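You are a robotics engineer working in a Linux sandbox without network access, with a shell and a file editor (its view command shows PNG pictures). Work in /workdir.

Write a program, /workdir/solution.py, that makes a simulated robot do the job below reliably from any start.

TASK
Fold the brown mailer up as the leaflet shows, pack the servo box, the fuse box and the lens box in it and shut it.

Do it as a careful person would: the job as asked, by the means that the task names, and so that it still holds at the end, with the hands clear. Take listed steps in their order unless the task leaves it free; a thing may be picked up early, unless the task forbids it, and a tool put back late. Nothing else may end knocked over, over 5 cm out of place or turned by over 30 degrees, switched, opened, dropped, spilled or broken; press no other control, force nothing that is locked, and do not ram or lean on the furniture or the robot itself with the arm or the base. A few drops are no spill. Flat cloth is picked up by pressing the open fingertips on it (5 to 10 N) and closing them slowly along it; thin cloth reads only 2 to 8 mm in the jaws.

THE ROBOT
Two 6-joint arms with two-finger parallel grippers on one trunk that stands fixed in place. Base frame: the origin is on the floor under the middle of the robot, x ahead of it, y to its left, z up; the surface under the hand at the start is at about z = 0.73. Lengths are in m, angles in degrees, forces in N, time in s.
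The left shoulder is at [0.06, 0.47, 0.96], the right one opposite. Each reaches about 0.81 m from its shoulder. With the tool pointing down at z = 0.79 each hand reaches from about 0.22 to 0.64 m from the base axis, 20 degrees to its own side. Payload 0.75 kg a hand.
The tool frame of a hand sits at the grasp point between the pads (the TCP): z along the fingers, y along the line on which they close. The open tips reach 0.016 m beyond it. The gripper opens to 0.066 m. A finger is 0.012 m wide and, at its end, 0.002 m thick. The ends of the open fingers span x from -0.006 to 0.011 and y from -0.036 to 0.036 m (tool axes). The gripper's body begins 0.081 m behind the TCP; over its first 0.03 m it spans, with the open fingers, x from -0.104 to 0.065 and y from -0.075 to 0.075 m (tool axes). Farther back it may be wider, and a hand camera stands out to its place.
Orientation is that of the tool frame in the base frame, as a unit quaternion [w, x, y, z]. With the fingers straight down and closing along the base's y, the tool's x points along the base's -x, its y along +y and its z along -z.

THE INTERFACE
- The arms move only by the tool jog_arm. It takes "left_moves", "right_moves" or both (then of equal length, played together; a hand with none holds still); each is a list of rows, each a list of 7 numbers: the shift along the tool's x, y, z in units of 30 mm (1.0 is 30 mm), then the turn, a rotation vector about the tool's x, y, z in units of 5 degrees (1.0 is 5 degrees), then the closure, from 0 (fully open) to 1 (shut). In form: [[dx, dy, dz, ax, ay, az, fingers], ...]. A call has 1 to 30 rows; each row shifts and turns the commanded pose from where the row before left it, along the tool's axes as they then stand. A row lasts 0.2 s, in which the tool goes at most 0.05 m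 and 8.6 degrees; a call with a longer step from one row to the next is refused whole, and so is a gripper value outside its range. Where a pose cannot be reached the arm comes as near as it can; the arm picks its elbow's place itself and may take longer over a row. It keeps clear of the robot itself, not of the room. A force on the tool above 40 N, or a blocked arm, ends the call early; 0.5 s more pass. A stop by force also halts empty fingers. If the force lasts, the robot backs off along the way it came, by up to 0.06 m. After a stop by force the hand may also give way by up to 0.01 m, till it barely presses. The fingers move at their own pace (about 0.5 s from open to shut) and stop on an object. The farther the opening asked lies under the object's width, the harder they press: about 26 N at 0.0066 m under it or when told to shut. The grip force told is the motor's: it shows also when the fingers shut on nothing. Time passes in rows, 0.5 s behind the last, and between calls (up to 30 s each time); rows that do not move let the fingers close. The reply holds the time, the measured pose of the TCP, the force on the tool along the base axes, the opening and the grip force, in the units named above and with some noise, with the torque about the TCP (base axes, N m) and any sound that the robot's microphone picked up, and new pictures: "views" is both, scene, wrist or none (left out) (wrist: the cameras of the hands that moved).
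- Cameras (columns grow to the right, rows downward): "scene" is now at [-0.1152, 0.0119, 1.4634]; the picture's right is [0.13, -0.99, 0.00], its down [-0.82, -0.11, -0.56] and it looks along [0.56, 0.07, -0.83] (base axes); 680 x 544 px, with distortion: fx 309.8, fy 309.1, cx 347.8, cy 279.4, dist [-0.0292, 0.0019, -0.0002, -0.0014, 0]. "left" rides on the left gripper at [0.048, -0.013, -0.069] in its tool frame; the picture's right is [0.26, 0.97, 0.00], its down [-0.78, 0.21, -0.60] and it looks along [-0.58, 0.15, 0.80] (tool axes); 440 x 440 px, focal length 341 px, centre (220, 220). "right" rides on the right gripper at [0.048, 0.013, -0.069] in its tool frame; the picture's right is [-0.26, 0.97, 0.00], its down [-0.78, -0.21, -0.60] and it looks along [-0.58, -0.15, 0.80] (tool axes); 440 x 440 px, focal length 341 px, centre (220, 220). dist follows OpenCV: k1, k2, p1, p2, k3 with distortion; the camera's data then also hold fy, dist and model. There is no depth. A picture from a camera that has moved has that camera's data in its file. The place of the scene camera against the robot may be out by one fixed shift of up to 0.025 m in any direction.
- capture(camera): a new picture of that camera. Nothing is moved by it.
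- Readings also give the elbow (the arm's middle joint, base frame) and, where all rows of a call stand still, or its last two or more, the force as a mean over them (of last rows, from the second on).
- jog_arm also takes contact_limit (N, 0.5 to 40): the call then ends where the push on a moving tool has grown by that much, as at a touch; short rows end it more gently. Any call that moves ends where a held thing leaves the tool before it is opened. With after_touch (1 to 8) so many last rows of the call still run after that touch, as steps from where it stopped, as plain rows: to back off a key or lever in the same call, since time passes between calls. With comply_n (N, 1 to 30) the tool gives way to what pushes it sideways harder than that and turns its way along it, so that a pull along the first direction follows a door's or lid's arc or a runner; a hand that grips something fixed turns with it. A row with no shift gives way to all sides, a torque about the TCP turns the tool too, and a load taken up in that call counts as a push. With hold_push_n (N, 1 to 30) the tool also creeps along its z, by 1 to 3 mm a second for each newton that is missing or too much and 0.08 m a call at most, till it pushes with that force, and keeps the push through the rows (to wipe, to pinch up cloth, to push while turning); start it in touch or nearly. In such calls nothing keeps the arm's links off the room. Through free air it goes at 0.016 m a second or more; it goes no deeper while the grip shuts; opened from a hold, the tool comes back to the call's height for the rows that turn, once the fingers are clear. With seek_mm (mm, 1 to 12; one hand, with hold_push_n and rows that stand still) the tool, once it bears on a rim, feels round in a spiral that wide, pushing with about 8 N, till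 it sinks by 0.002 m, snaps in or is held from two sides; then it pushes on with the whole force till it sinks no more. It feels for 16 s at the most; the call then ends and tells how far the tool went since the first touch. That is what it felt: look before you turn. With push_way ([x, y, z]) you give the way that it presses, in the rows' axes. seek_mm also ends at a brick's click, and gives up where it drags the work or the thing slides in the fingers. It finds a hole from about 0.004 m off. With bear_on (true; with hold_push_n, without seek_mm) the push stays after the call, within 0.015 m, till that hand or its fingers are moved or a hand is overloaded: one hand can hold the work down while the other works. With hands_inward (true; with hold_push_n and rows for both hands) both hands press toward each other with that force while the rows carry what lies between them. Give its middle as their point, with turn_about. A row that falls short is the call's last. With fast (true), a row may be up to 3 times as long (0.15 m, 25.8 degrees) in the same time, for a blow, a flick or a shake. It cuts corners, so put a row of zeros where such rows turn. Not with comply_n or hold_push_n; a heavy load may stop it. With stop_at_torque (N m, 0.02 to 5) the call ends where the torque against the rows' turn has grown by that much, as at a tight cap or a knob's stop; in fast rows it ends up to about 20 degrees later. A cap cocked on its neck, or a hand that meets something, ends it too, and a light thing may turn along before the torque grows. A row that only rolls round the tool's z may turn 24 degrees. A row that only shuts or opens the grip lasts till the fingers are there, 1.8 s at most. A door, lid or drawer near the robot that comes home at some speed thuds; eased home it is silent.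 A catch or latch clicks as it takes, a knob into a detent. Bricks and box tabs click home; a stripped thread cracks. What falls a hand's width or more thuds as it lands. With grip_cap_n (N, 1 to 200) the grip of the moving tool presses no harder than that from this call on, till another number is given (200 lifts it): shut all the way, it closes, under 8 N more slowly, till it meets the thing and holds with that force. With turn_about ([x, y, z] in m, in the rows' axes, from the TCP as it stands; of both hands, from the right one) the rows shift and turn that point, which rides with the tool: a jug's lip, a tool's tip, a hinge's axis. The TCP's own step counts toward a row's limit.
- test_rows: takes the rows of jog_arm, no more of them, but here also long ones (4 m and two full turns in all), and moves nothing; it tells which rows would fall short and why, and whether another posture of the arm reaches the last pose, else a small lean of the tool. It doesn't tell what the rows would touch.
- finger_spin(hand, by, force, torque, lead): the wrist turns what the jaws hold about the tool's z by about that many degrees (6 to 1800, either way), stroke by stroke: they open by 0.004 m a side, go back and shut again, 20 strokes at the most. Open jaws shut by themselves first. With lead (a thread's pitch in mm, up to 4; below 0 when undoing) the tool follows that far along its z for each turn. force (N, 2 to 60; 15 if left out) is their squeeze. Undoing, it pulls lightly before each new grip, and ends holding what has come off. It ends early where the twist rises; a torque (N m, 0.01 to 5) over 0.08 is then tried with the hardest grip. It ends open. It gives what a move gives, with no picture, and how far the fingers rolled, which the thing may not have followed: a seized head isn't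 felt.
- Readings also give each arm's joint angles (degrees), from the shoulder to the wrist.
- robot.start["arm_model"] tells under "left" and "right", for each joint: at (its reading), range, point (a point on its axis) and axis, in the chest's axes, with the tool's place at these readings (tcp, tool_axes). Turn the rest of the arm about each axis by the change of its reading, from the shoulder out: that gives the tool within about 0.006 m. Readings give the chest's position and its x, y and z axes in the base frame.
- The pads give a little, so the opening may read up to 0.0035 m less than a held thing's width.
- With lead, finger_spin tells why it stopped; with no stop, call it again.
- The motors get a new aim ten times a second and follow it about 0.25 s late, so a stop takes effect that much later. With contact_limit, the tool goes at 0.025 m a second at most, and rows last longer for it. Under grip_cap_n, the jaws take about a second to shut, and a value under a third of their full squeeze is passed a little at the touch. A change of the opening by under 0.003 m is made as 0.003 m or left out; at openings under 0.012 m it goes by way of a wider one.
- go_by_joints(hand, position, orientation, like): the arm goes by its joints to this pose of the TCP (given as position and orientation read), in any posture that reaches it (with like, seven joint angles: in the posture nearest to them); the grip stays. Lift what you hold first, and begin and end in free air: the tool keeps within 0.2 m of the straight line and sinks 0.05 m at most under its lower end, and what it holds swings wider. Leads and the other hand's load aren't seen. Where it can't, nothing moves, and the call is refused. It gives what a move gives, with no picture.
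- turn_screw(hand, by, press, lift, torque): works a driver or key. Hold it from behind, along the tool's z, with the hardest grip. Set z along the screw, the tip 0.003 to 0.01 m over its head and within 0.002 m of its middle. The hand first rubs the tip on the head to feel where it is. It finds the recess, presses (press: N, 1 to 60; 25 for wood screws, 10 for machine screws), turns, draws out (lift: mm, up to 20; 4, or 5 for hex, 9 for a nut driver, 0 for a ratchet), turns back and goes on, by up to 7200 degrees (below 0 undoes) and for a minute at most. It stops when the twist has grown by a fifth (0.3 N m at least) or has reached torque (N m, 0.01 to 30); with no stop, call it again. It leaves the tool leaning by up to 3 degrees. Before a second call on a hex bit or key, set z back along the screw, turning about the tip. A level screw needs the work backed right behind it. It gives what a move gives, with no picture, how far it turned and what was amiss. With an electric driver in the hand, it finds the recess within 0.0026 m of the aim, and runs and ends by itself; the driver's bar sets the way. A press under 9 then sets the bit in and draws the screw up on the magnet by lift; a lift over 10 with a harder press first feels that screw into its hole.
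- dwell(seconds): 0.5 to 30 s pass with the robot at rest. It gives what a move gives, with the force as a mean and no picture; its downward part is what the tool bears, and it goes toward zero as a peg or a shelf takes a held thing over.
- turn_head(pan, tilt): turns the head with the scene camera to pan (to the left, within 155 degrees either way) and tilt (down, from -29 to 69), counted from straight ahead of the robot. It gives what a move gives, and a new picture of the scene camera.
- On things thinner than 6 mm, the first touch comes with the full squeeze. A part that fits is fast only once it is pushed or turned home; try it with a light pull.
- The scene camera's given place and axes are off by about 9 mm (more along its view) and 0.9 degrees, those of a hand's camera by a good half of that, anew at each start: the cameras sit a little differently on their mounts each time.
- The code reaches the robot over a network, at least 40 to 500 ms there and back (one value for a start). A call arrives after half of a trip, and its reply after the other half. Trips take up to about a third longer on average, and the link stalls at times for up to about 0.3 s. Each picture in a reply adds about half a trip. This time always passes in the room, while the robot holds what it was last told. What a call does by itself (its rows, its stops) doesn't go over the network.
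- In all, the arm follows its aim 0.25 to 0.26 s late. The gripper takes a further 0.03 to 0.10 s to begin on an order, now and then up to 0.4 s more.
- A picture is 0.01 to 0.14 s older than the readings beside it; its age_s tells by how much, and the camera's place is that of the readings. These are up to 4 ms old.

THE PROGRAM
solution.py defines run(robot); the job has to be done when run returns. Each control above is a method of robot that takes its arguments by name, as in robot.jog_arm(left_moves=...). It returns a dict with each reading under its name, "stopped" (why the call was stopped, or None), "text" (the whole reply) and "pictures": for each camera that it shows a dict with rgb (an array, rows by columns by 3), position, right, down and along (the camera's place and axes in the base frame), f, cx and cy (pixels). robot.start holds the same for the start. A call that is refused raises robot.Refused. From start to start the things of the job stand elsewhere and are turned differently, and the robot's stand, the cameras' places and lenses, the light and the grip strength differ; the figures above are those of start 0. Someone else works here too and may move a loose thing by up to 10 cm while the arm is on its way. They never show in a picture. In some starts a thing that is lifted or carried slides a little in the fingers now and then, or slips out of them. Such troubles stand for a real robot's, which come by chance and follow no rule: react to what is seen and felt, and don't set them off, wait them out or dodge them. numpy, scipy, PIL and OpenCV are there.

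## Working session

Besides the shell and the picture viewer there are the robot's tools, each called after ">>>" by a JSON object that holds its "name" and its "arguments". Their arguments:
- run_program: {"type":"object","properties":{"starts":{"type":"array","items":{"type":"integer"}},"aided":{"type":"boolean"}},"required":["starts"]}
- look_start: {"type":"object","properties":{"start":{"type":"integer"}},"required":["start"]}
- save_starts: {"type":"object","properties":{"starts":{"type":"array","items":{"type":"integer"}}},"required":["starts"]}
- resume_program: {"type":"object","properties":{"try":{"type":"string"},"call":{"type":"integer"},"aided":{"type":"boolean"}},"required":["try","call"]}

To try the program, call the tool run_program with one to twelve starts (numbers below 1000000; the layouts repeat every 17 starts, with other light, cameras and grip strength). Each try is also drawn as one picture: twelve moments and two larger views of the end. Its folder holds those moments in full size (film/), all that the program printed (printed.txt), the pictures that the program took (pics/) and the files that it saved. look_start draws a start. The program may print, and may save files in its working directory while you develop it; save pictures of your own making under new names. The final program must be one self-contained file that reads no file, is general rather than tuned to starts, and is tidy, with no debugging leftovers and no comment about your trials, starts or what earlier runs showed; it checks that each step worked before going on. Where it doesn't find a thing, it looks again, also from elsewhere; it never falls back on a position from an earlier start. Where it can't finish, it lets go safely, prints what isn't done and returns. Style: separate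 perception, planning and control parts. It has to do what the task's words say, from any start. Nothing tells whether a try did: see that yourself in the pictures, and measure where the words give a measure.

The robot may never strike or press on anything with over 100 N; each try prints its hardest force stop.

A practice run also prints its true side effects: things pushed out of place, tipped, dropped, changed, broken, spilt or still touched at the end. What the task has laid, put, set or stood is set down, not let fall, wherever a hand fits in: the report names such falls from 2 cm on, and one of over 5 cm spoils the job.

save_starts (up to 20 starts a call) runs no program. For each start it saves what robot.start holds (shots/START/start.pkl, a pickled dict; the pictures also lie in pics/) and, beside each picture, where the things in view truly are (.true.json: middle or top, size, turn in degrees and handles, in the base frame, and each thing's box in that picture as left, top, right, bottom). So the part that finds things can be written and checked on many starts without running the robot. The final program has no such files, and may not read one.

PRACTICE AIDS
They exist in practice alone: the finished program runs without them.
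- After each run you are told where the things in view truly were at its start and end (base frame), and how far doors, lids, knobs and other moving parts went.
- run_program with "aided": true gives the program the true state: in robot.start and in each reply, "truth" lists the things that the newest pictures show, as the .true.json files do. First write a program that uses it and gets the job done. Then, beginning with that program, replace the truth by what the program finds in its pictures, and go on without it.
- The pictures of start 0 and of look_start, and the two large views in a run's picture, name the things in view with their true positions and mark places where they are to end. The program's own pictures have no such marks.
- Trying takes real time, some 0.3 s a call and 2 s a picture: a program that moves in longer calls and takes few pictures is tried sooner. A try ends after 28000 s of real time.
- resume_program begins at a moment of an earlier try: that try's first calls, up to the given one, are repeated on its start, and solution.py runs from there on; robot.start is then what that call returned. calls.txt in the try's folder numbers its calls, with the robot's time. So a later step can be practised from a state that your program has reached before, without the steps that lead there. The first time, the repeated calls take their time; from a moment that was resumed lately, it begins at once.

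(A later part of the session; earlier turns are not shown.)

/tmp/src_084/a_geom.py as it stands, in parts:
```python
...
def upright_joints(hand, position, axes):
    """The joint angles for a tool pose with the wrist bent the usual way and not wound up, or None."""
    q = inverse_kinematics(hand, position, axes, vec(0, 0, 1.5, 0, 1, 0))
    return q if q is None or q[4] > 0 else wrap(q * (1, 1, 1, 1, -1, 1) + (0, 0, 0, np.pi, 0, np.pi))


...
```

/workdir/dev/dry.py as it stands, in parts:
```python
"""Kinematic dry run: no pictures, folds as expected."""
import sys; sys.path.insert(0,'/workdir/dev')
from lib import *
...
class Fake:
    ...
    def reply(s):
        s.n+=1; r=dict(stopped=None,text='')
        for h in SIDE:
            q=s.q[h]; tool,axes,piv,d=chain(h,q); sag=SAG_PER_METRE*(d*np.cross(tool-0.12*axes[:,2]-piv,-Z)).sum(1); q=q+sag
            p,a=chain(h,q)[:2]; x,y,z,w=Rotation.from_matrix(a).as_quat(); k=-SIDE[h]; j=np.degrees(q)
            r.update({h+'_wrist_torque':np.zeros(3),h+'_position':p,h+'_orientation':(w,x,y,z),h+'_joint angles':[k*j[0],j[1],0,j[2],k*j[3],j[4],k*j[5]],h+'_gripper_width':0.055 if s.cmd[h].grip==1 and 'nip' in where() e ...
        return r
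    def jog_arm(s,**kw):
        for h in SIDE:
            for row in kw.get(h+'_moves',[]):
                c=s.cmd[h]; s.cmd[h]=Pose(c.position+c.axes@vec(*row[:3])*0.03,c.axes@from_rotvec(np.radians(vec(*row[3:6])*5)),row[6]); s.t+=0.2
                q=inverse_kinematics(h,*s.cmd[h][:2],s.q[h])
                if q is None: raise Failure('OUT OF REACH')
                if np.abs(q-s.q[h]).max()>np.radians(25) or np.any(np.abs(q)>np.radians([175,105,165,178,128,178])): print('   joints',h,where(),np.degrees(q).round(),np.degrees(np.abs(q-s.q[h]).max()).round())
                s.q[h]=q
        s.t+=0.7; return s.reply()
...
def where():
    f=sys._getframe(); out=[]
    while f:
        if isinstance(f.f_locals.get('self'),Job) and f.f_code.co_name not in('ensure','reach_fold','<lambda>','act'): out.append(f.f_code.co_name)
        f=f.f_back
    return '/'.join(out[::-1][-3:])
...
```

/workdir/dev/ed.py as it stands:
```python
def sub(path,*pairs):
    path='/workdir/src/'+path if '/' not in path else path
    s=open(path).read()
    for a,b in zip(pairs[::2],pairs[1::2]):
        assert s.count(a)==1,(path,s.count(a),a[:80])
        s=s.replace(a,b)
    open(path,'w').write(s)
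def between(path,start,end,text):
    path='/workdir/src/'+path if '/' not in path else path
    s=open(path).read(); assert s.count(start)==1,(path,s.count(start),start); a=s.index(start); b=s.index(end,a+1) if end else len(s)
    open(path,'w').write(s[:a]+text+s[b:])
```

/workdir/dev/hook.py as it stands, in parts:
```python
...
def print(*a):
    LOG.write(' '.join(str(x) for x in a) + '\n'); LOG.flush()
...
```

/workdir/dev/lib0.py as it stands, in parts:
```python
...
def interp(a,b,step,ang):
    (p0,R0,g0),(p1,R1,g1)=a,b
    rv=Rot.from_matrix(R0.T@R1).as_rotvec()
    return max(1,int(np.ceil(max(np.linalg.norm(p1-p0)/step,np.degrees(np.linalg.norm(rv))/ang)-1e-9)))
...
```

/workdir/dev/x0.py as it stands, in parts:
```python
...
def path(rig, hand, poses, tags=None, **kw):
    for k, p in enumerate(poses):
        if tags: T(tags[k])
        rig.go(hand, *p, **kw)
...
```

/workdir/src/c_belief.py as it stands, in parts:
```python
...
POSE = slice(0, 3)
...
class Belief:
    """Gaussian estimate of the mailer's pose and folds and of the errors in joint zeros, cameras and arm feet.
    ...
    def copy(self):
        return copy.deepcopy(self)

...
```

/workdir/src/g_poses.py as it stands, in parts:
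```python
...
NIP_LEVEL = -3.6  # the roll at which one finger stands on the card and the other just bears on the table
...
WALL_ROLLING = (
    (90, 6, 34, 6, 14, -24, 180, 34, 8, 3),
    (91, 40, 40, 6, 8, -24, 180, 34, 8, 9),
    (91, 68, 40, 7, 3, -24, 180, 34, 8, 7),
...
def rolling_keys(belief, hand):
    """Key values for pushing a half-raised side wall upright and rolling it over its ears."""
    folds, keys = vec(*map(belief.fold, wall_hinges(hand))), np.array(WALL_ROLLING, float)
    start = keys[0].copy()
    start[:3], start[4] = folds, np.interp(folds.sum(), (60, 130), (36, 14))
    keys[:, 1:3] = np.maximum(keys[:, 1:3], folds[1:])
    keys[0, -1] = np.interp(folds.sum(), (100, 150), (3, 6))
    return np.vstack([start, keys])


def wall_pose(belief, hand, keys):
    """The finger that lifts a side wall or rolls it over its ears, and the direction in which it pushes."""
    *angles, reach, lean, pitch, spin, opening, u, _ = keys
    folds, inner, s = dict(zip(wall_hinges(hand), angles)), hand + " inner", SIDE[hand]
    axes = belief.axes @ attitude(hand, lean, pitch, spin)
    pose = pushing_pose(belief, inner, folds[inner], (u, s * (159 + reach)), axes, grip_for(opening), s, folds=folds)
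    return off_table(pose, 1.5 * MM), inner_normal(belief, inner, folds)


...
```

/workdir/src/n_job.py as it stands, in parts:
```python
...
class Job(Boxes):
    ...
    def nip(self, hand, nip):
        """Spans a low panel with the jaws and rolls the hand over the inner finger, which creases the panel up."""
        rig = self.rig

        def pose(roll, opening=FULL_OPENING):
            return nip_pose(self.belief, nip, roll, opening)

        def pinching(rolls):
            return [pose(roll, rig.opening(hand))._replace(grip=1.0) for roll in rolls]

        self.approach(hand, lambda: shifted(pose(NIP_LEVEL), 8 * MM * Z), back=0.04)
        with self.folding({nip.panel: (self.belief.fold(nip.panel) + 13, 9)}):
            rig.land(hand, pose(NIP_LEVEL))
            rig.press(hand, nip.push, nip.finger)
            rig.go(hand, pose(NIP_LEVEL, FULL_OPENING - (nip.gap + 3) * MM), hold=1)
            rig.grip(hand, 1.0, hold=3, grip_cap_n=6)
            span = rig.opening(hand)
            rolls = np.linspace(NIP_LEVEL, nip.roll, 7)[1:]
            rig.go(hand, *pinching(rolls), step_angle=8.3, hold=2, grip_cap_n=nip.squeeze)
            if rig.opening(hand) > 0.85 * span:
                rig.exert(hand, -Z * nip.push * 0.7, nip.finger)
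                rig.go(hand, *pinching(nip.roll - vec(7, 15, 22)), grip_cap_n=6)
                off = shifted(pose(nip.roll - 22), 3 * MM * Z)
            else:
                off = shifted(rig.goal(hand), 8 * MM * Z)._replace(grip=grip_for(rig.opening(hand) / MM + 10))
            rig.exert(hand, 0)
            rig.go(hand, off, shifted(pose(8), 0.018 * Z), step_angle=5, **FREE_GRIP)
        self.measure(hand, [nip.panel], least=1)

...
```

```bash
cd /workdir; export OMP_NUM_THREADS=1; python3 - <<'EOF'
import sys; sys.path.insert(0,'/workdir/dev')
from ed import *
sub('n_job.py','rolls = np.linspace(NIP_LEVEL, nip.roll, 7)[1:]','rolls = [NIP_LEVEL - 1.5, *np.linspace(NIP_LEVEL, nip.roll, 7)]')
sub('/workdir/dev/dry.py',"0.055 if s.cmd[h].grip==1 and 'nip' in where() else","0.055 if s.cmd[h].grip==1 and 'nip' in where() else 0.009 if s.cmd[h].grip==1 and 'pinch_wall' in where() else")
EOF
(python3 dev/dry.py -q 10 4 7 11 > /tmp/d1.txt 2>&1 &) ; python3 dev/dry.py -q 10 8 0 1 > /tmp/d2.txt 2>&1; sleep 5; cut -c1-200 /tmp/d1.txt /tmp/d2.txt
```

```text
start 4 [-0.278  0.352  0.655] left
   PARK servo ('right', 0, 0) [ 0.438 -0.231] -> [ 0.475 -0.234] 90
   joints left fold_wall/roll_wall/push_wall [ -46.   21.  120.  -27.    3. -193.] 64.0
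   joints left fold_wall/roll_wall/push_wall [ -47.   22.  118.    7.    6. -229.] 36.0
   joints left fold_wall/roll_wall/push_wall [ -47.   22.  118.    7.    6. -229.] 0.0
   joints left fold_wall/roll_wall/push_wall [ -49.   23.  116.   18.    9. -241.] 12.0
   joints left fold_wall/roll_wall/push_wall [ -50.   23.  114.   23.   13. -247.] 6.0
   joints left fold_wall/roll_wall/push_wall [ -52.   24.  112.   26.   17. -250.] 4.0
   joints left fold_wall/roll_wall/push_wall [ -53.   25.  109.   27.   20. -253.] 4.0
   joints left fold_wall/roll_wall/push_wall [ -53.   25.  109.   27.   20. -253.] 0.0
   joints left fold_wall/roll_wall/push_wall [ -54.   26.  109.   28.   22. -253.] 1.0
   joints left fold_wall/roll_wall/push_wall [ -54.   26.  108.   28.   23. -254.] 1.0
   joints left fold_wall/roll_wall/push_wall [ -54.   26.  107.   28.   24. -254.] 1.0
   joints left fold_wall/roll_wall/push_wall [ -55.   27.  106.   29.   25. -255.] 1.0
   joints left fold_wall/roll_wall/push_wall [ -55.   27.  106.   29.   25. -255.] 0.0
   joints left fold_wall/roll_wall/push_wall [ -54.   28.  106.   29.   27. -255.] 2.0
   joints left fold_wall/roll_wall/push_wall [ -55.   28.  105.   29.   28. -256.] 1.0
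   joints left fold_wall/roll_wall/push_wall [ -55.   28.  104.   29.   30. -256.] 1.0
   joints left fold_wall/roll_wall/push_wall [ -56.   29.  104.   30.   31. -257.] 1.0
   joints left fold_wall/roll_wall/push_wall [ -56.   29.  104.   30.   31. -257.] 0.0
   joints left fold_wall/roll_wall/push_wall [ -55.   29.  103.   30.   32. -257.] 1.0
   joints left fold_wall/roll_wall/push_wall [ -55.   30.  103.   30.   33. -257.] 1.0
   joints left fold_wall/roll_wall/push_wall [ -56.   30.  102.   30.   34. -258.] 1.0
   joints left fold_wall/roll_wall/push_wall [ -56.   30.  101.   30.   35. -258.] 1.0
   joints left fold_wall/roll_wall/push_wall [ -56.   30.  101.   30.   35. -258.] 0.0
   joints left fold_wall/roll_wall/push_wall [ -55.   31.  101.   30.   36. -258.] 1.0
   joints left fold_wall/roll_wall/push_wall [ -56.   31.  100.   31.   37. -258.] 1.0
   joints left fold_wall/roll_wall/push_wall [ -56.   31.  100.   31.   38. -259.] 1.0
   joints left fold_wall/roll_wall/push_wall [ -56.   32.   99.   31.   39. -259.] 1.0
   joints left fold_wall/roll_wall/push_wall [ -56.   32.   99.   31.   39. -259.] 0.0
   joints left fold_wall/roll_wall/push_wall [ -56.   32.   99.   31.   39. -259.] 1.0
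   joints left fold_wall/roll_wall/push_wall [ -56.   32.   98.   31.   40. -259.] 0.0
   joints left fold_wall/roll_wall/push_wall [ -56.   32.   98.   31.   40. -259.] 0.0
   joints left fold_wall/roll_wall/push_wall [ -57.   33.   97.   31.   41. -260.] 0.0
   joints left fold_wall/roll_wall/push_wall [ -57.   33.   97.   31.   41. -260.] 0.0
   joints left fold_wall/roll_wall/push_wall [ -57.   33.   97.   31.   41. -260.] 0.0
   joints left fold_wall/roll_wall/push_wall [ -57.   33.   97.   32.   41. -260.] 0.0
   joints left fold_wall/roll_wall/push_wall [ -57.   33.   96.   32.   42. -260.] 0.0
   joints left fold_wall/roll_wall/push_wall [ -57.   33.   96.   32.   42. -260.] 0.0
   joints left fold_wall/roll_wall/push_wall [ -57.   33.   96.   32.   42. -260.] 0.0
   joints left fold_wall/roll_wall/push_wall [ -57.   34.   96.   32.   42. -260.] 1.0
   joints left fold_wall/roll_wall/push_wall [ -57.   34.   95.   32.   42. -261.] 0.0
   joints left fold_wall/roll_wall/push_wall [ -57.   34.   95.   32.   42. -261.] 0.0
   joints left fold_wall/roll_wall/push_wall [ -57.   35.   95.   32.   41. -261.] 0.0
   joints left fold_wall/roll_wall/push_wall [ -57.   35.   95.   32.   41. -261.] 0.0
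   joints left fold_wall/roll_wall/push_wall [ -58.   35.   95.   32.   41. -261.] 0.0
   joints left fold_wall/roll_wall/push_wall [ -58.   35.   95.   32.   41. -261.] 0.0
   joints left fold_wall/roll_wall/push_wall [ -58.   36.   94.   33.   41. -262.] 0.0
   joints left fold_wall/roll_wall/push_wall [ -58.   36.   94.   33.   41. -262.] 0.0
   joints left fold_wall/roll_wall/push_wall [ -58.   36.   94.   33.   41. -262.] 0.0
   joints left fold_wall/roll_wall/push_wall [ -58.   37.   94.   33.   40. -262.] 0.0
   joints left fold_wall/roll_wall/push_wall [ -58.   37.   94.   33.   40. -263.] 1.0
   joints left fold_wall/roll_wall/push_wall [ -58.   38.   94.   33.   40. -263.] 1.0
   joints left fold_wall/roll_wall/push_wall [ -58.   38.   93.   34.   40. -263.] 1.0
   joints left fold_wall/roll_wall/push_wall [ -58.   38.   93.   34.   40. -263.] 0.0
   joints left fold_wall/roll_wall/push_wall [ -58.   39.   93.   34.   39. -264.] 0.0
   joints left fold_wall/roll_wall/push_wall [ -58.   39.   93.   34.   39. -264.] 0.0
   joints left fold_wall/roll_wall/push_wall [ -58.   40.   93.   34.   38. -264.] 0.0
   joints left fold_wall/roll_wall/push_wall [ -58.   40.   93.   35.   38. -265.] 0.0
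   joints left fold_wall/roll_wall/push_wall [ -58.   40.   93.   35.   38. -265.] 0.0
   joints left first_wall/fold_wall/pinch_wall [ -59.   40.   92.   35.   38. -265.] 1.0
   joints left first_wall/fold_wall/pinch_wall [ -58.   38.   94.   35.   37. -265.] 2.0
   joints left first_wall/fold_wall/pinch_wall [ -58.   38.   94.   35.   37. -265.] 0.0
   joints left first_wall/fold_wall/pinch_wall [ -58.   38.   94.   35.   37. -265.] 0.0
   joints left first_wall/fold_wall/pinch_wall [ -58.   38.   95.   35.   37. -265.] 1.0
   joints left first_wall/fold_wall/pinch_wall [ -58.   38.   95.   36.   37. -265.] 1.0
   joints left first_wall/fold_wall/pinch_wall [ -58.   38.   95.   36.   37. -265.] 0.0
   joints left first_wall/fold_wall/pinch_wall [ -58.   38.   95.   36.   37. -265.] 0.0
   joints left first_wall/fold_wall/pinch_wall [ -58.   38.   95.   36.   37. -265.] 0.0
   joints left first_wall/fold_wall/pinch_wall [ -58.   40.   96.   35.   37. -265.] 2.0
   joints left first_wall/fold_wall/pinch_wall [ -58.   40.   96.   34.   37. -265.] 1.0
   joints left first_wall/fold_wall/lock_wall [ -58.   41.   97.   34.   37. -265.] 1.0
   joints left first_wall/fold_wall/lock_wall [ -58.   41.   97.   34.   37. -265.] 0.0
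   joints left first_wall/fold_wall/lock_wall [ -58.   41.   97.   34.   37. -265.] 0.0
   joints left first_wall/fold_wall/lock_wall [ -58.   41.   97.   34.   37. -265.] 0.0
   joints left first_wall/fold_wall/lock_wall [ -58.   42.   97.   33.   37. -265.] 1.0
   joints left first_wall/fold_wall/lock_wall [ -58.   42.   97.   33.   37. -265.] 0.0
   joints left first_wall/fold_wall/lock_wall [ -58.   42.   97.   33.   37. -265.] 0.0
   joints left first_wall/fold_wall/lock_wall [ -58.   42.   97.   33.   37. -265.] 0.0
   joints left first_wall/fold_wall/lock_wall [ -58.   40.   97.   34.   37. -265.] 2.0
   joints left first_wall/fold_wall/lock_wall [ -58.   39.   95.   35.   37. -265.] 2.0
   joints left first_wall/fold_wall/lock_wall [ -58.   39.   95.   35.   37. -265.] 0.0
   joints left first_wall/fold_wall/lock_wall [ -58.   39.   95.   35.   37. -265.] 0.0
   joints left first_wall/fold_wall/lock_wall [ -58.   39.   95.   35.   37. -265.] 0.0
   joints left first_wall/fold_wall/lock_wall [ -58.   38.   95.   36.   37. -265.] 1.0
   joints left first_wall/fold_wall/lock_wall [ -58.   38.   95.   36.   37. -265.] 0.0
   joints left first_wall/fold_wall/lock_wall [ -58.   38.   95.   36.   37. -265.] 0.0
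   joints left first_wall/fold_wall/lock_wall [ -59.   36.   97.   34.   38. -264.] 2.0
   joints left first_wall/fold_wall/lock_wall [ -59.   34.   97.   33.   39. -264.] 2.0
   joints left first_wall/fold_wall/lock_wall [ -60.   32.   98.   33.   41. -263.] 2.0
   joints left first_wall/fold_wall/lock_wall [ -61.   30.   99.   32.   42. -263.] 2.0
   joints left first_wall/fold_wall/lock_wall [ -61.   28.   99.   31.   44. -262.] 2.0
   joints left first_wall/fold_wall/lock_wall [ -59.   31.   95.   30.   44. -259.] 4.0
   joints left first_wall/fold_wall/lock_wall [ -59.   31.   95.   30.   44. -259.] 0.0
   joints left first_wall/fold_wall/lock_wall [ -59.   31.   95.   30.   44. -259.] 0.0
   joints left first_wall/fold_wall/lock_wall [ -59.   31.   96.   31.   43. -260.] 1.0
   joints left first_wall/fold_wall/lock_wall [ -59.   32.   96.   31.   43. -260.] 0.0
   joints left first_wall/fold_wall/lock_wall [ -59.   32.   96.   31.   43. -261.] 0.0
   joints left first_wall/fold_wall/lock_wall [ -59.   32.   96.   31.   42. -261.] 0.0
   joints left first_wall/fold_wall/lock_wall [ -59.   33.   97.   30.   43. -261.] 1.0
   joints left first_wall/fold_wall/lock_wall [ -59.   35.   98.   29.   43. -261.] 1.0
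   joints left first_wall/fold_wall/lock_wall [ -59.   33.   97.   30.   43. -261.] 2.0
   joints left first_wall/fold_wall/lock_wall [ -59.   31.   95.   31.   42. -261.] 2.0
   joints left first_wall/fold_wall/lock_wall [ -59.   29.   95.   30.   44. -259.] 2.0
   joints left clamp/approach/travel [ -58.   27.   94.   28.   47. -255.] 4.0
   joints left clamp/approach/travel [ -58.   27.   94.   28.   47. -255.] 0.0
   joints left clamp/approach/travel [ -58.   27.   94.   28.   47. -255.] 0.0
   joints left second_wall/clamp/approach [ -58.   27.   94.   28.   47. -255.] 0.0
   joints left second_wall/clamp/approach [ -57.   32.   95.   30.   44. -258.] 5.0
   joints left fold_sides/second_wall/clamp [ -58.   33.   94.   31.   42. -259.] 2.0
   joints left fold_sides/second_wall/clamp [ -58.   35.   94.   32.   41. -261.] 2.0
   joints left fold_sides/second_wall/clamp [ -58.   37.   93.   33.   40. -262.] 2.0
   joints left fold_sides/second_wall/clamp [ -58.   37.   93.   33.   40. -262.] 0.0
   joints left fold_sides/second_wall/clamp [ -58.   37.   93.   33.   40. -262.] 0.0
   joints left fold_sides/second_wall/clamp [ -58.   37.   93.   33.   40. -262.] 0.0
   joints left fold_sides/second_wall/clamp [ -58.   37.   93.   33.   40. -262.] 0.0
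   joints left fold_sides/second_wall/clamp [ -58.   37.   93.   33.   40. -262.] 0.0
   joints left fold_sides/second_wall/clamp [ -58.   37.   94.   32.   40. -262.] 1.0
   joints left fold_sides/second_wall/clamp [ -58.   38.   95.   32.   40. -262.] 1.0
   joints right fold_wall/roll_wall/push_wall [ 46.  21. 120.  27.   3. 193.] 64.0
   joints right fold_wall/roll_wall/push_wall [ 47.  22. 118.  -7.   6. 229.] 36.0
   joints right fold_wall/roll_wall/push_wall [ 47.  22. 118.  -7.   6. 229.] 0.0
   joints right fold_wall/roll_wall/push_wall [ 49.  23. 116. -18.   9. 241.] 12.0
   joints right fold_wall/roll_wall/push_wall [ 50.  23. 114. -23.  13. 247.] 6.0
   joints right fold_wall/roll_wall/push_wall [ 52.  24. 112. -26.  17. 250.] 4.0
   joints right fold_wall/roll_wall/push_wall [ 53.  25. 109. -27.  20. 253.] 4.0
   joints right fold_wall/roll_wall/push_wall [ 53.  25. 109. -27.  20. 253.] 0.0
   joints right fold_wall/roll_wall/push_wall [ 54.  26. 109. -28.  22. 253.] 1.0
   joints right fold_wall/roll_wall/push_wall [ 54.  26. 108. -28.  23. 254.] 1.0
   joints right fold_wall/roll_wall/push_wall [ 54.  26. 107. -28.  24. 254.] 1.0
   joints right fold_wall/roll_wall/push_wall [ 55.  27. 106. -29.  25. 255.] 1.0
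   joints right fold_wall/roll_wall/push_wall [ 55.  27. 106. -29.  25. 255.] 0.0
   joints right fold_wall/roll_wall/push_wall [ 54.  28. 106. -29.  27. 255.] 2.0
   joints right fold_wall/roll_wall/push_wall [ 55.  28. 105. -29.  28. 256.] 1.0
   joints right fold_wall/roll_wall/push_wall [ 55.  28. 104. -29.  30. 256.] 1.0
   joints right fold_wall/roll_wall/push_wall [ 56.  29. 104. -30.  31. 257.] 1.0
   joints right fold_wall/roll_wall/push_wall [ 56.  29. 104. -30.  31. 257.] 0.0
   joints right fold_wall/roll_wall/push_wall [ 55.  29. 103. -30.  32. 257.] 1.0
   joints right fold_wall/roll_wall/push_wall [ 55.  30. 103. -30.  33. 257.] 1.0
   joints right fold_wall/roll_wall/push_wall [ 56.  30. 102. -30.  34. 258.] 1.0
   joints right fold_wall/roll_wall/push_wall [ 56.  30. 101. -30.  35. 258.] 1.0
   joints right fold_wall/roll_wall/push_wall [ 56.  30. 101. -30.  35. 258.] 0.0
   joints right fold_wall/roll_wall/push_wall [ 55.  31. 101. -30.  36. 258.] 1.0
   joints right fold_wall/roll_wall/push_wall [ 56.  31. 100. -31.  37. 258.] 1.0
   joints right fold_wall/roll_wall/push_wall [ 56.  31. 100. -31.  38. 259.] 1.0
   joints right fold_wall/roll_wall/push_wall [ 56.  32.  99. -31.  39. 259.] 1.0
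   joints right fold_wall/roll_wall/push_wall [ 56.  32.  99. -31.  39. 259.] 0.0
   joints right fold_wall/roll_wall/push_wall [ 56.  32.  99. -31.  39. 259.] 1.0
   joints right fold_wall/roll_wall/push_wall [ 56.  32.  98. -31.  40. 259.] 0.0
   joints right fold_wall/roll_wall/push_wall [ 56.  32.  98. -31.  40. 259.] 0.0
   joints right fold_wall/roll_wall/push_wall [ 57.  33.  97. -31.  41. 260.] 0.0
   joints right fold_wall/roll_wall/push_wall [ 57.  33.  97. -31.  41. 260.] 0.0
   joints right fold_wall/roll_wall/push_wall [ 57.  33.  97. -31.  41. 260.] 0.0
   joints right fold_wall/roll_wall/push_wall [ 57.  33.  97. -32.  41. 260.] 0.0
   joints right fold_wall/roll_wall/push_wall [ 57.  33.  96. -32.  42. 260.] 0.0
   joints right fold_wall/roll_wall/push_wall [ 57.  33.  96. -32.  42. 260.] 0.0
   joints right fold_wall/roll_wall/push_wall [ 57.  33.  96. -32.  42. 260.] 0.0
   joints right fold_wall/roll_wall/push_wall [ 57.  34.  96. -32.  42. 260.] 1.0
   joints right fold_wall/roll_wall/push_wall [ 57.  34.  95. -32.  42. 261.] 0.0
   joints right fold_wall/roll_wall/push_wall [ 57.  34.  95. -32.  42. 261.] 0.0
   joints right fold_wall/roll_wall/push_wall [ 57.  35.  95. -32.  41. 261.] 0.0
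   joints right fold_wall/roll_wall/push_wall [ 57.  35.  95. -32.  41. 261.] 0.0
   joints right fold_wall/roll_wall/push_wall [ 58.  35.  95. -32.  41. 261.] 0.0
   joints right fold_wall/roll_wall/push_wall [ 58.  35.  95. -32.  41. 261.] 0.0
   joints right fold_wall/roll_wall/push_wall [ 58.  36.  94. -33.  41. 262.] 0.0
   joints right fold_wall/roll_wall/push_wall [ 58.  36.  94. -33.  41. 262.] 0.0
   joints right fold_wall/roll_wall/push_wall [ 58.  36.  94. -33.  41. 262.] 0.0
   joints right fold_wall/roll_wall/push_wall [ 58.  37.  94. -33.  40. 262.] 0.0
   joints right fold_wall/roll_wall/push_wall [ 58.  37.  94. -33.  40. 263.] 1.0
   joints right fold_wall/roll_wall/push_wall [ 58.  38.  94. -33.  40. 263.] 1.0
   joints right fold_wall/roll_wall/push_wall [ 58.  38.  93. -34.  40. 263.] 1.0
   joints right fold_wall/roll_wall/push_wall [ 58.  38.  93. -34.  40. 263.] 0.0
   joints right fold_wall/roll_wall/push_wall [ 58.  39.  93. -34.  39. 264.] 0.0
   joints right fold_wall/roll_wall/push_wall [ 58.  39.  93. -34.  39. 264.] 0.0
   joints right fold_wall/roll_wall/push_wall [ 58.  40.  93. -34.  38. 264.] 0.0
   joints right fold_wall/roll_wall/push_wall [ 58.  40.  93. -35.  38. 265.] 0.0
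   joints right fold_wall/roll_wall/push_wall [ 58.  40.  93. -35.  38. 265.] 0.0
< truncated lines 178-1790 >
...28. 105. -31.  33. 258.] 1.0
   joints right fold_wall/roll_wall/push_wall [ 54.  28. 105. -31.  33. 258.] 0.0
   joints right fold_wall/roll_wall/push_wall [ 54.  28. 105. -31.  34. 258.] 1.0
   joints right fold_wall/roll_wall/push_wall [ 54.  29. 104. -32.  35. 259.] 1.0
   joints right fold_wall/roll_wall/push_wall [ 55.  29. 104. -32.  36. 259.] 1.0
   joints right fold_wall/roll_wall/push_wall [ 55.  30. 103. -32.  37. 259.] 1.0
   joints right fold_wall/roll_wall/push_wall [ 55.  30. 103. -32.  37. 259.] 0.0
   joints right fold_wall/roll_wall/push_wall [ 55.  30. 103. -32.  37. 259.] 1.0
   joints right fold_wall/roll_wall/push_wall [ 55.  30. 102. -32.  38. 260.] 0.0
   joints right fold_wall/roll_wall/push_wall [ 55.  30. 102. -32.  38. 260.] 0.0
   joints right fold_wall/roll_wall/push_wall [ 55.  30. 102. -32.  38. 260.] 0.0
   joints right fold_wall/roll_wall/push_wall [ 55.  30. 102. -32.  38. 260.] 0.0
   joints right fold_wall/roll_wall/push_wall [ 55.  31. 101. -33.  39. 260.] 0.0
   joints right fold_wall/roll_wall/push_wall [ 56.  31. 101. -33.  39. 260.] 0.0
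   joints right fold_wall/roll_wall/push_wall [ 56.  31. 100. -33.  40. 260.] 0.0
   joints right fold_wall/roll_wall/push_wall [ 56.  31. 100. -33.  40. 261.] 0.0
   joints right fold_wall/roll_wall/push_wall [ 56.  31. 100. -33.  40. 261.] 0.0
   joints right fold_wall/roll_wall/push_wall [ 56.  32. 100. -33.  40. 261.] 1.0
   joints right fold_wall/roll_wall/push_wall [ 56.  32. 100. -33.  39. 261.] 0.0
   joints right fold_wall/roll_wall/push_wall [ 56.  32.  99. -33.  39. 261.] 0.0
   joints right fold_wall/roll_wall/push_wall [ 56.  33.  99. -33.  39. 261.] 0.0
   joints right fold_wall/roll_wall/push_wall [ 56.  33.  99. -33.  39. 261.] 0.0
   joints right fold_wall/roll_wall/push_wall [ 57.  33.  99. -33.  39. 262.] 0.0
   joints right fold_wall/roll_wall/push_wall [ 57.  33.  99. -34.  39. 262.] 0.0
   joints right fold_wall/roll_wall/push_wall [ 57.  34.  99. -34.  39. 262.] 0.0
   joints right fold_wall/roll_wall/push_wall [ 57.  34.  99. -34.  38. 262.] 0.0
   joints right fold_wall/roll_wall/push_wall [ 57.  34.  99. -34.  38. 262.] 0.0
   joints right fold_wall/roll_wall/push_wall [ 57.  35.  98. -34.  38. 263.] 0.0
   joints right fold_wall/roll_wall/push_wall [ 57.  35.  98. -34.  38. 263.] 1.0
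   joints right fold_wall/roll_wall/push_wall [ 57.  36.  98. -35.  38. 264.] 1.0
   joints right fold_wall/roll_wall/push_wall [ 57.  36.  98. -35.  37. 264.] 1.0
   joints right fold_wall/roll_wall/push_wall [ 57.  36.  98. -35.  37. 264.] 0.0
   joints right fold_wall/roll_wall/push_wall [ 57.  37.  97. -35.  37. 264.] 0.0
   joints right fold_wall/roll_wall/push_wall [ 57.  37.  97. -36.  37. 265.] 0.0
   joints right fold_wall/roll_wall/push_wall [ 57.  38.  97. -36.  36. 265.] 0.0
   joints right fold_wall/roll_wall/push_wall [ 57.  38.  97. -36.  36. 266.] 0.0
   joints right fold_wall/roll_wall/push_wall [ 57.  38.  97. -36.  36. 266.] 0.0
   joints right second_wall/fold_wall/pinch_wall [ 58.  38.  97. -37.  35. 266.] 1.0
   joints right second_wall/fold_wall/pinch_wall [ 57.  36.  98. -37.  35. 266.] 2.0
   joints right second_wall/fold_wall/pinch_wall [ 57.  36.  98. -37.  35. 266.] 0.0
   joints right second_wall/fold_wall/pinch_wall [ 57.  36.  98. -37.  35. 266.] 0.0
   joints right second_wall/fold_wall/pinch_wall [ 57.  36.  99. -37.  35. 266.] 1.0
   joints right second_wall/fold_wall/pinch_wall [ 56.  36. 100. -37.  34. 266.] 1.0
   joints right second_wall/fold_wall/pinch_wall [ 56.  36. 100. -37.  34. 266.] 0.0
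   joints right second_wall/fold_wall/pinch_wall [ 56.  36. 100. -37.  34. 266.] 0.0
   joints right second_wall/fold_wall/pinch_wall [ 56.  36. 100. -37.  34. 266.] 0.0
   joints right second_wall/fold_wall/pinch_wall [ 56.  38. 100. -37.  35. 266.] 2.0
   joints right second_wall/fold_wall/pinch_wall [ 56.  38. 100. -36.  35. 266.] 1.0
   joints right second_wall/fold_wall/lock_wall [ 56.  39. 101. -35.  35. 266.] 1.0
   joints right second_wall/fold_wall/lock_wall [ 56.  39. 101. -35.  35. 266.] 0.0
   joints right second_wall/fold_wall/lock_wall [ 56.  39. 101. -35.  35. 266.] 0.0
   joints right second_wall/fold_wall/lock_wall [ 56.  39. 101. -35.  35. 266.] 0.0
   joints right second_wall/fold_wall/lock_wall [ 56.  40. 102. -35.  35. 266.] 1.0
   joints right second_wall/fold_wall/lock_wall [ 56.  40. 102. -35.  35. 266.] 0.0
   joints right second_wall/fold_wall/lock_wall [ 56.  40. 102. -35.  35. 266.] 0.0
   joints right second_wall/fold_wall/lock_wall [ 56.  40. 102. -35.  35. 266.] 0.0
   joints right second_wall/fold_wall/lock_wall [ 56.  38. 101. -36.  35. 266.] 2.0
   joints right second_wall/fold_wall/lock_wall [ 56.  37.  99. -37.  34. 266.] 2.0
   joints right second_wall/fold_wall/lock_wall [ 56.  37.  99. -37.  34. 266.] 0.0
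   joints right second_wall/fold_wall/lock_wall [ 56.  37.  99. -37.  34. 266.] 0.0
   joints right second_wall/fold_wall/lock_wall [ 56.  37.  99. -37.  34. 266.] 0.0
   joints right second_wall/fold_wall/lock_wall [ 56.  36.  99. -37.  34. 266.] 1.0
   joints right second_wall/fold_wall/lock_wall [ 56.  36.  99. -37.  34. 266.] 0.0
   joints right second_wall/fold_wall/lock_wall [ 56.  36.  99. -37.  34. 266.] 0.0
   joints right second_wall/fold_wall/lock_wall [ 58.  34. 101. -36.  36. 265.] 2.0
   joints right second_wall/fold_wall/lock_wall [ 58.  32. 102. -35.  37. 264.] 2.0
   joints right second_wall/fold_wall/lock_wall [ 59.  30. 102. -34.  38. 264.] 2.0
   joints right second_wall/fold_wall/lock_wall [ 60.  28. 103. -33.  40. 263.] 2.0
   joints right second_wall/fold_wall/lock_wall [ 60.  26. 103. -32.  42. 262.] 2.0
   joints right second_wall/fold_wall/lock_wall [ 57.  29.  99. -31.  42. 259.] 4.0
   joints right second_wall/fold_wall/lock_wall [ 57.  29.  99. -31.  42. 259.] 0.0
   joints right second_wall/fold_wall/lock_wall [ 57.  29.  99. -31.  42. 259.] 0.0
   joints right second_wall/fold_wall/lock_wall [ 58.  29. 100. -32.  41. 260.] 1.0
   joints right second_wall/fold_wall/lock_wall [ 58.  29. 100. -32.  41. 261.] 0.0
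   joints right second_wall/fold_wall/lock_wall [ 58.  30. 100. -32.  41. 261.] 0.0
   joints right second_wall/fold_wall/lock_wall [ 58.  30. 100. -33.  40. 261.] 0.0
   joints right second_wall/fold_wall/lock_wall [ 58.  31. 101. -31.  41. 261.] 1.0
   joints right second_wall/fold_wall/lock_wall [ 58.  32. 102. -30.  41. 261.] 1.0
   joints right second_wall/fold_wall/lock_wall [ 58.  30. 101. -31.  41. 261.] 2.0
   joints right second_wall/fold_wall/lock_wall [ 58.  29. 100. -33.  40. 261.] 2.0
   joints right second_wall/fold_wall/lock_wall [ 58.  27.  99. -31.  42. 259.] 2.0
   joints right fold_sides/let_go [ 58.  27.  99. -31.  42. 259.] 0.0
   joints right fold_sides/let_go [ 58.  27.  99. -31.  42. 259.] 0.0
   joints right fold_sides/let_go [ 58.  27.  99. -31.  42. 259.] 0.0
   joints right fold_sides/let_go [ 58.  26.  99. -30.  44. 258.] 2.0
   joints right fold_sides/let_go [ 58.  26.  99. -30.  44. 258.] 0.0
   joints right fold_sides/let_go [ 59.  24. 100. -29.  45. 257.] 2.0
   joints right fold_sides/let_go [ 59.  22. 100. -29.  47. 257.] 2.0
   joints right fold_sides/let_go [ 60.  21. 100. -28.  48. 257.] 2.0
   joints right fold_sides/let_go [ 60.  19. 100. -27.  50. 256.] 2.0
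   joints right fold_sides/let_go [ 61.  18.  99. -27.  51. 256.] 2.0
   joints right fold_sides/let_go/travel [ 59.  17. 101. -26.  52. 260.] 4.0
   joints right fold_sides/let_go/travel [ 58.  16. 102. -26.  52. 262.] 3.0
   joints right fold_sides/let_go/travel [ 57.  15. 102. -25.  53. 265.] 3.0
   joints right fold_sides/let_go/travel [ 56.  14. 103. -24.  53. 268.] 3.0
   joints right fold_sides/let_go/travel [ 55.  13. 104. -24.  54. 271.] 3.0
   joints right fold_sides/let_go/travel [ 54.  12. 105. -23.  54. 274.] 3.0
   joints right fold_sides/let_go/travel [ 53.  11. 105. -22.  55. 277.] 3.0
   joints right fold_sides/let_go/travel [ 52.  10. 106. -22.  55. 280.] 3.0
   joints right fold_sides/let_go/travel [ 51.   9. 107. -21.  55. 283.] 3.0
   joints right fold_sides/let_go/travel [ 50.   8. 108. -20.  56. 286.] 3.0
   joints right fold_sides/let_go/travel [ 49.   7. 109. -20.  56. 289.] 3.0
   joints right fold_sides/let_go/travel [ 48.   6. 109. -19.  57. 291.] 3.0
   joints right fold_sides/let_go/travel [ 47.   5. 110. -19.  57. 294.] 3.0
   joints right fold_sides/let_go/travel [ 46.   4. 111. -18.  58. 297.] 3.0
   joints right fold_sides/let_go/travel [ 45.   3. 112. -17.  58. 300.] 3.0
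   joints right fold_sides/let_go/travel [ 44.   2. 112. -17.  59. 303.] 3.0
   joints right fold_sides/let_go/travel [ 43.   1. 113. -16.  59. 306.] 3.0
   joints right fold_sides/let_go/travel [ 42.   0. 114. -15.  60. 309.] 3.0
   joints right fold_sides/let_go/travel [ 41.  -1. 115. -15.  60. 312.] 3.0
   joints right fold_sides/let_go/travel [ 40.  -2. 115. -14.  61. 315.] 3.0
   joints right fold_sides/let_go/travel [ 39.  -3. 116. -13.  61. 318.] 3.0
   joints right fold_sides/let_go/travel [ 38.  -4. 117. -13.  61. 321.] 3.0
   joints right fold_sides/let_go/travel [ 37.  -5. 118. -12.  62. 324.] 3.0
   joints right fold_sides/let_go/travel [ 36.  -6. 119. -11.  62. 326.] 3.0
   joints right fold_sides/let_go/travel [ 35.  -7. 119. -11.  63. 329.] 3.0
   joints right fold_sides/let_go/travel [ 34.  -8. 120. -10.  63. 332.] 3.0
   joints right fold_sides/let_go/travel [ 33.  -9. 121.  -9.  64. 335.] 3.0
   joints right fold_sides/let_go/travel [ 32. -10. 122.  -9.  64. 338.] 3.0
   joints right fold_sides/let_go/travel [ 31. -11. 122.  -8.  65. 341.] 3.0
   joints right fold_sides/let_go/travel [ 30. -12. 123.  -8.  65. 344.] 3.0
   joints right fold_sides/let_go/travel [ 29. -13. 124.  -7.  66. 347.] 3.0
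   joints right fold_sides/let_go/travel [ 28. -14. 125.  -6.  66. 350.] 3.0
   joints right fold_sides/let_go/travel [ 27. -15. 125.  -6.  67. 353.] 3.0
   joints right fold_sides/let_go/travel [ 26. -16. 126.  -5.  67. 355.] 3.0
   joints right fold_sides/let_go/travel [ 25. -17. 127.  -4.  67. 358.] 3.0
   joints right fold_sides/let_go/travel [ 24. -18. 128.  -4.  68. 361.] 3.0
   joints right fold_sides/let_go/travel [ 23. -19. 129.  -3.  68. 364.] 3.0
   joints right fold_sides/let_go/travel [ 22. -20. 129.  -2.  69. 367.] 3.0
   joints right fold_sides/let_go/travel [ 21. -21. 130.  -2.  69. 370.] 3.0
   joints right fold_sides/let_go/travel [ 20. -22. 131.  -1.  70. 373.] 3.0
   joints right fold_sides/let_go/travel [ 19. -23. 132.  -0.  70. 376.] 3.0
   joints right fold_sides/let_go/travel [ 18. -24. 132.   0.  71. 379.] 3.0
   joints left fold_sides/let_go [ -60.   38.   89.   32.   42. -262.] 2.0
   joints left fold_sides/let_go [ -60.   38.   89.   32.   42. -262.] 0.0
   joints left fold_sides/let_go [ -60.   38.   89.   32.   42. -262.] 0.0
   joints left fold_sides/let_go [ -60.   36.   89.   30.   44. -260.] 2.0
   joints left fold_sides/let_go [ -60.   36.   89.   30.   44. -260.] 0.0
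   joints left fold_sides/let_go [ -60.   35.   90.   30.   45. -259.] 2.0
   joints left fold_sides/let_go [ -61.   33.   91.   29.   46. -259.] 2.0
   joints left fold_sides/let_go [ -61.   31.   91.   29.   47. -259.] 2.0
   joints left fold_sides/let_go [ -62.   30.   91.   28.   48. -259.] 2.0
   joints left fold_sides/let_go [ -62.   28.   92.   28.   50. -258.] 1.0
   joints left fold_sides/let_go/travel [ -61.   27.   93.   27.   50. -262.] 4.0
   joints left fold_sides/let_go/travel [ -59.   26.   94.   27.   51. -265.] 3.0
   joints left fold_sides/let_go/travel [ -58.   25.   95.   26.   51. -268.] 3.0
   joints left fold_sides/let_go/travel [ -57.   23.   96.   25.   52. -271.] 3.0
   joints left fold_sides/let_go/travel [ -56.   22.   97.   24.   52. -274.] 3.0
   joints left fold_sides/let_go/travel [ -55.   21.   98.   24.   53. -277.] 3.0
   joints left fold_sides/let_go/travel [ -54.   19.   99.   23.   53. -280.] 3.0
   joints left fold_sides/let_go/travel [ -53.   18.  100.   22.   54. -283.] 3.0
   joints left fold_sides/let_go/travel [ -52.   17.  101.   22.   54. -286.] 3.0
   joints left fold_sides/let_go/travel [ -51.   15.  102.   21.   55. -289.] 3.0
   joints left fold_sides/let_go/travel [ -50.   14.  103.   20.   56. -292.] 3.0
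   joints left fold_sides/let_go/travel [ -49.   13.  104.   19.   56. -295.] 3.0
   joints left fold_sides/let_go/travel [ -47.   11.  105.   19.   57. -298.] 3.0
   joints left fold_sides/let_go/travel [ -46.   10.  106.   18.   57. -301.] 3.0
   joints left fold_sides/let_go/travel [ -45.    9.  107.   17.   58. -304.] 3.0
   joints left fold_sides/let_go/travel [ -44.    7.  108.   17.   58. -307.] 3.0
   joints left fold_sides/let_go/travel [ -43.    6.  109.   16.   59. -310.] 3.0
   joints left fold_sides/let_go/travel [ -42.    5.  110.   15.   59. -313.] 3.0
   joints left fold_sides/let_go/travel [ -41.    4.  111.   15.   60. -316.] 3.0
   joints left fold_sides/let_go/travel [ -40.    2.  112.   14.   60. -319.] 3.0
   joints left fold_sides/let_go/travel [ -39.    1.  113.   13.   61. -322.] 3.0
   joints left fold_sides/let_go/travel [ -38.   -0.  114.   12.   61. -325.] 3.0
   joints left fold_sides/let_go/travel [ -37.   -2.  115.   12.   62. -328.] 3.0
   joints left fold_sides/let_go/travel [ -36.   -3.  116.   11.   62. -331.] 3.0
   joints left fold_sides/let_go/travel [ -34.   -4.  117.   10.   63. -334.] 3.0
   joints left fold_sides/let_go/travel [ -33.   -6.  118.   10.   63. -337.] 3.0
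   joints left fold_sides/let_go/travel [ -32.   -7.  119.    9.   64. -340.] 3.0
   joints left fold_sides/let_go/travel [ -31.   -8.  120.    8.   64. -343.] 3.0
   joints left fold_sides/let_go/travel [ -30.  -10.  121.    8.   65. -346.] 3.0
   joints left fold_sides/let_go/travel [ -29.  -11.  122.    7.   65. -349.] 3.0
   joints left fold_sides/let_go/travel [ -28.  -12.  123.    6.   66. -352.] 3.0
   joints left fold_sides/let_go/travel [ -27.  -13.  124.    5.   66. -355.] 3.0
   joints left fold_sides/let_go/travel [ -26.  -15.  125.    5.   67. -358.] 3.0
   joints left fold_sides/let_go/travel [ -25.  -16.  126.    4.   68. -361.] 3.0
   joints left fold_sides/let_go/travel [ -24.  -17.  127.    3.   68. -364.] 3.0
   joints left fold_sides/let_go/travel [ -22.  -19.  128.    3.   69. -367.] 3.0
   joints left fold_sides/let_go/travel [ -21.  -20.  129.    2.   69. -370.] 3.0
   joints left fold_sides/let_go/travel [ -20.  -21.  130.    1.   70. -373.] 3.0
   joints left fold_sides/let_go/travel [ -19.  -23.  131.    0.   70. -376.] 3.0
   joints left fold_sides/let_go/travel [ -18.  -24.  132.   -0.   71. -379.] 3.0
   pack servo ('right', 0, 18) [ 0.475 -0.271] -> [ 0.386 -0.05 ] 0
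   pack fuse ('left', 3, 26) [0.388 0.267] -> [0.406 0.007] 90
   PARK lens ('left', 2, 26) [0.242 0.288] -> [0.25  0.267] 135
   pack lens ('left', 3, 10) [0.25  0.267] -> [0.361 0.007] 90
  calls 515 sim 1219s cpu 25s
```

```bash
cd /workdir; export OMP_NUM_THREADS=1; python3 - <<'EOF'
import sys; sys.path.insert(0,'/workdir/dev')
from ed import *
sub('/workdir/dev/dry.py',"""print('   joints',h,where(),np.degrees(q).round(),np.degrees(np.abs(q-s.q[h]).max()).round())""","""s.warn=getattr(s,'warn',0)+1; s.warn<4 and print('   joints',h,where(),np.degrees(q).round(),np.degrees(np.abs(q-s.q[h]).max()).round())""")
EOF
cat dev/lib.py | head -40; cat > /tmp/t.py <<'EOF'
import sys; sys.path.insert(0,'/workdir/dev')
from lib import *
for y0 in (0.08,0.067,0.017,-0.068):
    b=Belief(); b.x[POSE]=(0.38,y0,0)
    print('y0',y0)
    for keys in [(45,0,20,6,33,0),(45,0,20,6,30,-5),(68,3,27,6,20,-5),(68,3,27,6,20,-12),(90,6,34,6,14,-24),(90,6,34,6,14,-16),(90,6,34,6,10,-16),(90,6,34,6,8,-20),(91,40,40,6,8,-24),(91,40,40,6,6,-20),(91,68,40,7,3,-24),(91,88,42,9,0,-24)]:
        p=wall_pose(b,'left',(*keys,180,34,8,0))[0]; q=upright_joints('left',p.position,p.axes)
        print('  ',keys,np.degrees(q).round())
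EOF
python3 /tmp/t.py
```

```text
import glob,pickle,sys,time,json
def load(extra=()):
    ns={}
    for f in sorted(glob.glob('/workdir/src/[a-y]_*.py'))+list(extra): exec(compile(open(f).read(),f,'exec'),ns)
    return ns
globals().update({k:v for k,v in load().items() if not k.startswith('__')})
np.set_printoptions(precision=3,suppress=True,linewidth=200)
def solve(hand,pose,near=None):
    s=SIDE[hand]
    if near is None:
        near=np.radians([-s*55,0,90,0,60,0]); q=inverse_kinematics(hand,pose.position,pose.axes,near)
        if q is None: return None
        if q[4]<0: q=q+[0,0,0,np.pi,0,np.pi]; q[4]*=-1
        q[3]=wrap(q[3]); q[5]=wrap(q[5]); return q
    return inverse_kinematics(hand,pose.position,pose.axes,near)
def mk(x=0.385,y=0.0,yaw=0,**f):
    b=Belief(); b.x[:3]=x,y,np.radians(yaw)
    for n,a in f.items():
        for m in HINGES:
            if ''.join(w[0] for w in m.split())==n: b.x[FOLD[m]]=np.radians(a)
    return b
def gaps(b,pose,folds=None,touch=(),other=None,tipfree=0.0):
    fr=b.frames(folds); F=finger_cloud(pose); B=body_cloud(pose); tipp=pose.position+pose.axes@TIP
    Fs=F[(tipp-F)@pose.axes[:,2]>=tipfree-1e-9][::3]; out={}
    for n in PANELS:
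        out[n]=panel_gap(fr,n,B if n in touch else np.vstack([B,Fs]))
    out['table']=B[:,2].min()-TABLE
    out['plate']=np.hypot(np.maximum(B[:,0]-0.18,0),np.maximum(B[:,2]-0.83,0)).min()
    if other is not None: out['hand']=cKDTree(np.vstack([body_cloud(other),finger_cloud(other)[::8]])).query(np.vstack([B,F[::8]]),distance_upper_bound=0.06)[0].min()
    return out
def worst(g,n=3): return ' '.join(f'{k}={1000*v:.0f}' for k,v in sorted(g.items(),key=lambda kv:kv[1])[:n])
y0 0.08
   (45, 0, 20, 6, 33, 0) [ -17.   26.  123.  -60.   37. -146.]
   (45, 0, 20, 6, 30, -5) [ -19.   24.  126.  -62.   31. -143.]
   (68, 3, 27, 6, 20, -5) [-30.  20. 118. -30.  30. 175.]
   (68, 3, 27, 6, 20, -12) [-32.  18. 123. -31.  21. 178.]
   (90, 6, 34, 6, 14, -24) [-43.  18. 124.  26.  13. 115.]
   (90, 6, 34, 6, 14, -16) [-40.  19. 119.  -2.  21. 143.]
   (90, 6, 34, 6, 10, -16) [-42.  19. 117.   7.  25. 133.]
   (90, 6, 34, 6, 8, -20) [-45.  19. 118.  20.  24. 120.]
   (91, 40, 40, 6, 8, -24) [-47.  20. 119.  33.  21. 105.]
   (91, 40, 40, 6, 6, -20) [-47.  21. 116.  23.  27. 115.]
   (91, 68, 40, 7, 3, -24) [-50.  23. 115.  36.  28. 101.]
   (91, 88, 42, 9, 0, -24) [-51.  25. 113.  37.  32.  99.]
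y0 0.067
   (45, 0, 20, 6, 33, 0) [ -19.   26.  122.  -60.   36. -147.]
   (45, 0, 20, 6, 30, -5) [ -21.   24.  125.  -62.   30. -145.]
   (68, 3, 27, 6, 20, -5) [-32.  21. 117. -29.  30. 173.]
   (68, 3, 27, 6, 20, -12) [-34.  19. 122. -29.  21. 174.]
   (90, 6, 34, 6, 14, -24) [-45.  19. 122.  27.  14. 113.]
   (90, 6, 34, 6, 14, -16) [-42.  20. 117.  -0.  22. 140.]
   (90, 6, 34, 6, 10, -16) [-44.  21. 115.   8.  26. 131.]
   (90, 6, 34, 6, 8, -20) [-46.  20. 116.  20.  25. 118.]
   (91, 40, 40, 6, 8, -24) [-49.  21. 117.  33.  23. 105.]
   (91, 40, 40, 6, 6, -20) [-48.  22. 113.  23.  28. 114.]
   (91, 68, 40, 7, 3, -24) [-51.  24. 113.  35.  30. 101.]
   (91, 88, 42, 9, 0, -24) [-52.  26. 111.  36.  33.  99.]
y0 0.017
   (45, 0, 20, 6, 33, 0) [ -26.   28.  117.  -61.   34. -155.]
   (45, 0, 20, 6, 30, -5) [ -28.   26.  120.  -61.   28. -153.]
   (68, 3, 27, 6, 20, -5) [-38.  25. 110. -25.  31. 162.]
   (68, 3, 27, 6, 20, -12) [-40.  23. 114. -21.  22. 160.]
   (90, 6, 34, 6, 14, -24) [-50.  24. 113.  27.  19. 109.]
   (90, 6, 34, 6, 14, -16) [-47.  25. 108.   4.  26. 131.]
   (90, 6, 34, 6, 10, -16) [-49.  26. 106.  10.  31. 125.]
   (90, 6, 34, 6, 8, -20) [-51.  25. 107.  20.  30. 114.]
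   (91, 40, 40, 6, 8, -24) [-53.  27. 107.  31.  28. 103.]
   (91, 40, 40, 6, 6, -20) [-53.  28. 104.  22.  33. 112.]
   (91, 68, 40, 7, 3, -24) [-55.  29. 103.  32.  35. 101.]
   (91, 88, 42, 9, 0, -24) [-56.  32. 100.  33.  39. 100.]
y0 -0.068
   (45, 0, 20, 6, 33, 0) [ -37.   34.  106.  -56.   32. -170.]
   (45, 0, 20, 6, 30, -5) [ -39.   32.  109.  -52.   25. -172.]
   (68, 3, 27, 6, 20, -5) [-47.  33.  95. -17.  36. 147.]
   (68, 3, 27, 6, 20, -12) [-49.  31.  99. -10.  27. 141.]
   (90, 6, 34, 6, 14, -24) [-57.  33.  95.  25.  29. 106.]
   (90, 6, 34, 6, 14, -16) [-54.  34.  91.   8.  35. 122.]
   (90, 6, 34, 6, 10, -16) [-56.  36.  87.  11.  40. 118.]
   (90, 6, 34, 6, 8, -20) [-58.  36.  88.  19.  40. 111.]
   (91, 40, 40, 6, 8, -24) [-60.  37.  88.  26.  39. 104.]
   (91, 40, 40, 6, 6, -20) [-59.  38.  84.  20.  44. 110.]
   (91, 68, 40, 7, 3, -24) [-61.  40.  82.  27.  46. 103.]
   (91, 88, 42, 9, 0, -24) [-62.  43.  78.  28.  50. 102.]
```

```bash
cd /workdir; export OMP_NUM_THREADS=1; python3 - <<'EOF'
import sys; sys.path.insert(0,'/workdir/dev')
from ed import *
sub('g_poses.py','''    (90, 6, 34, 6, 14, -24, 180, 34, 8, 3),
    (91, 40, 40, 6, 8, -24, 180, 34, 8, 9),''','''    (90, 6, 34, 6, 12, -19, 180, 34, 8, 3),
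    (91, 40, 40, 6, 8, -22, 180, 34, 8, 9),''')
between('g_poses.py','''    start = keys[0].copy()''','def wall_pose','''    keys[:, 1:3] = np.maximum(keys[:, 1:3], folds[1:])
    keys[0, -1] = np.interp(folds.sum(), (100, 150), (3, 6))
    rising = np.repeat(keys[:1], 2, 0)
    rising[:, :3] = folds, (folds + keys[0, :3]) / 2
    for column, values in zip((4, 5, 6), ((36, 26, 17, 12), (-3, -8, -14, -19), (115, 135, 160, 180))):
        rising[:, column] = np.interp(rising[:, :3].sum(1), (60, 75, 100, 130), values)
    return np.vstack([rising, keys])


''')
EOF
(python3 dev/dry.py -q 7 4 7 11 > /tmp/d1.txt 2>&1 &) ; python3 dev/dry.py -q 7 8 0 1 > /tmp/d2.txt 2>&1; sleep 5; cut -c1-200 /tmp/d1.txt /tmp/d2.txt | grep -v PARK | head -40
```

```text
start 4 [-0.278  0.352  0.655] left
  calls 368 sim 835s cpu 13s
start 7 [-0.378  0.252  0.655] right
  calls 370 sim 855s cpu 13s
start 11 [-0.178  0.452  0.605] left
  calls 368 sim 843s cpu 11s
start 8 [-0.228  0.402  0.555] left
  calls 367 sim 840s cpu 11s
start 0 [-0.228  0.402  0.655] left
  calls 381 sim 873s cpu 14s
start 1 [-0.328  0.302  0.605] left
  calls 382 sim 868s cpu 14s
```

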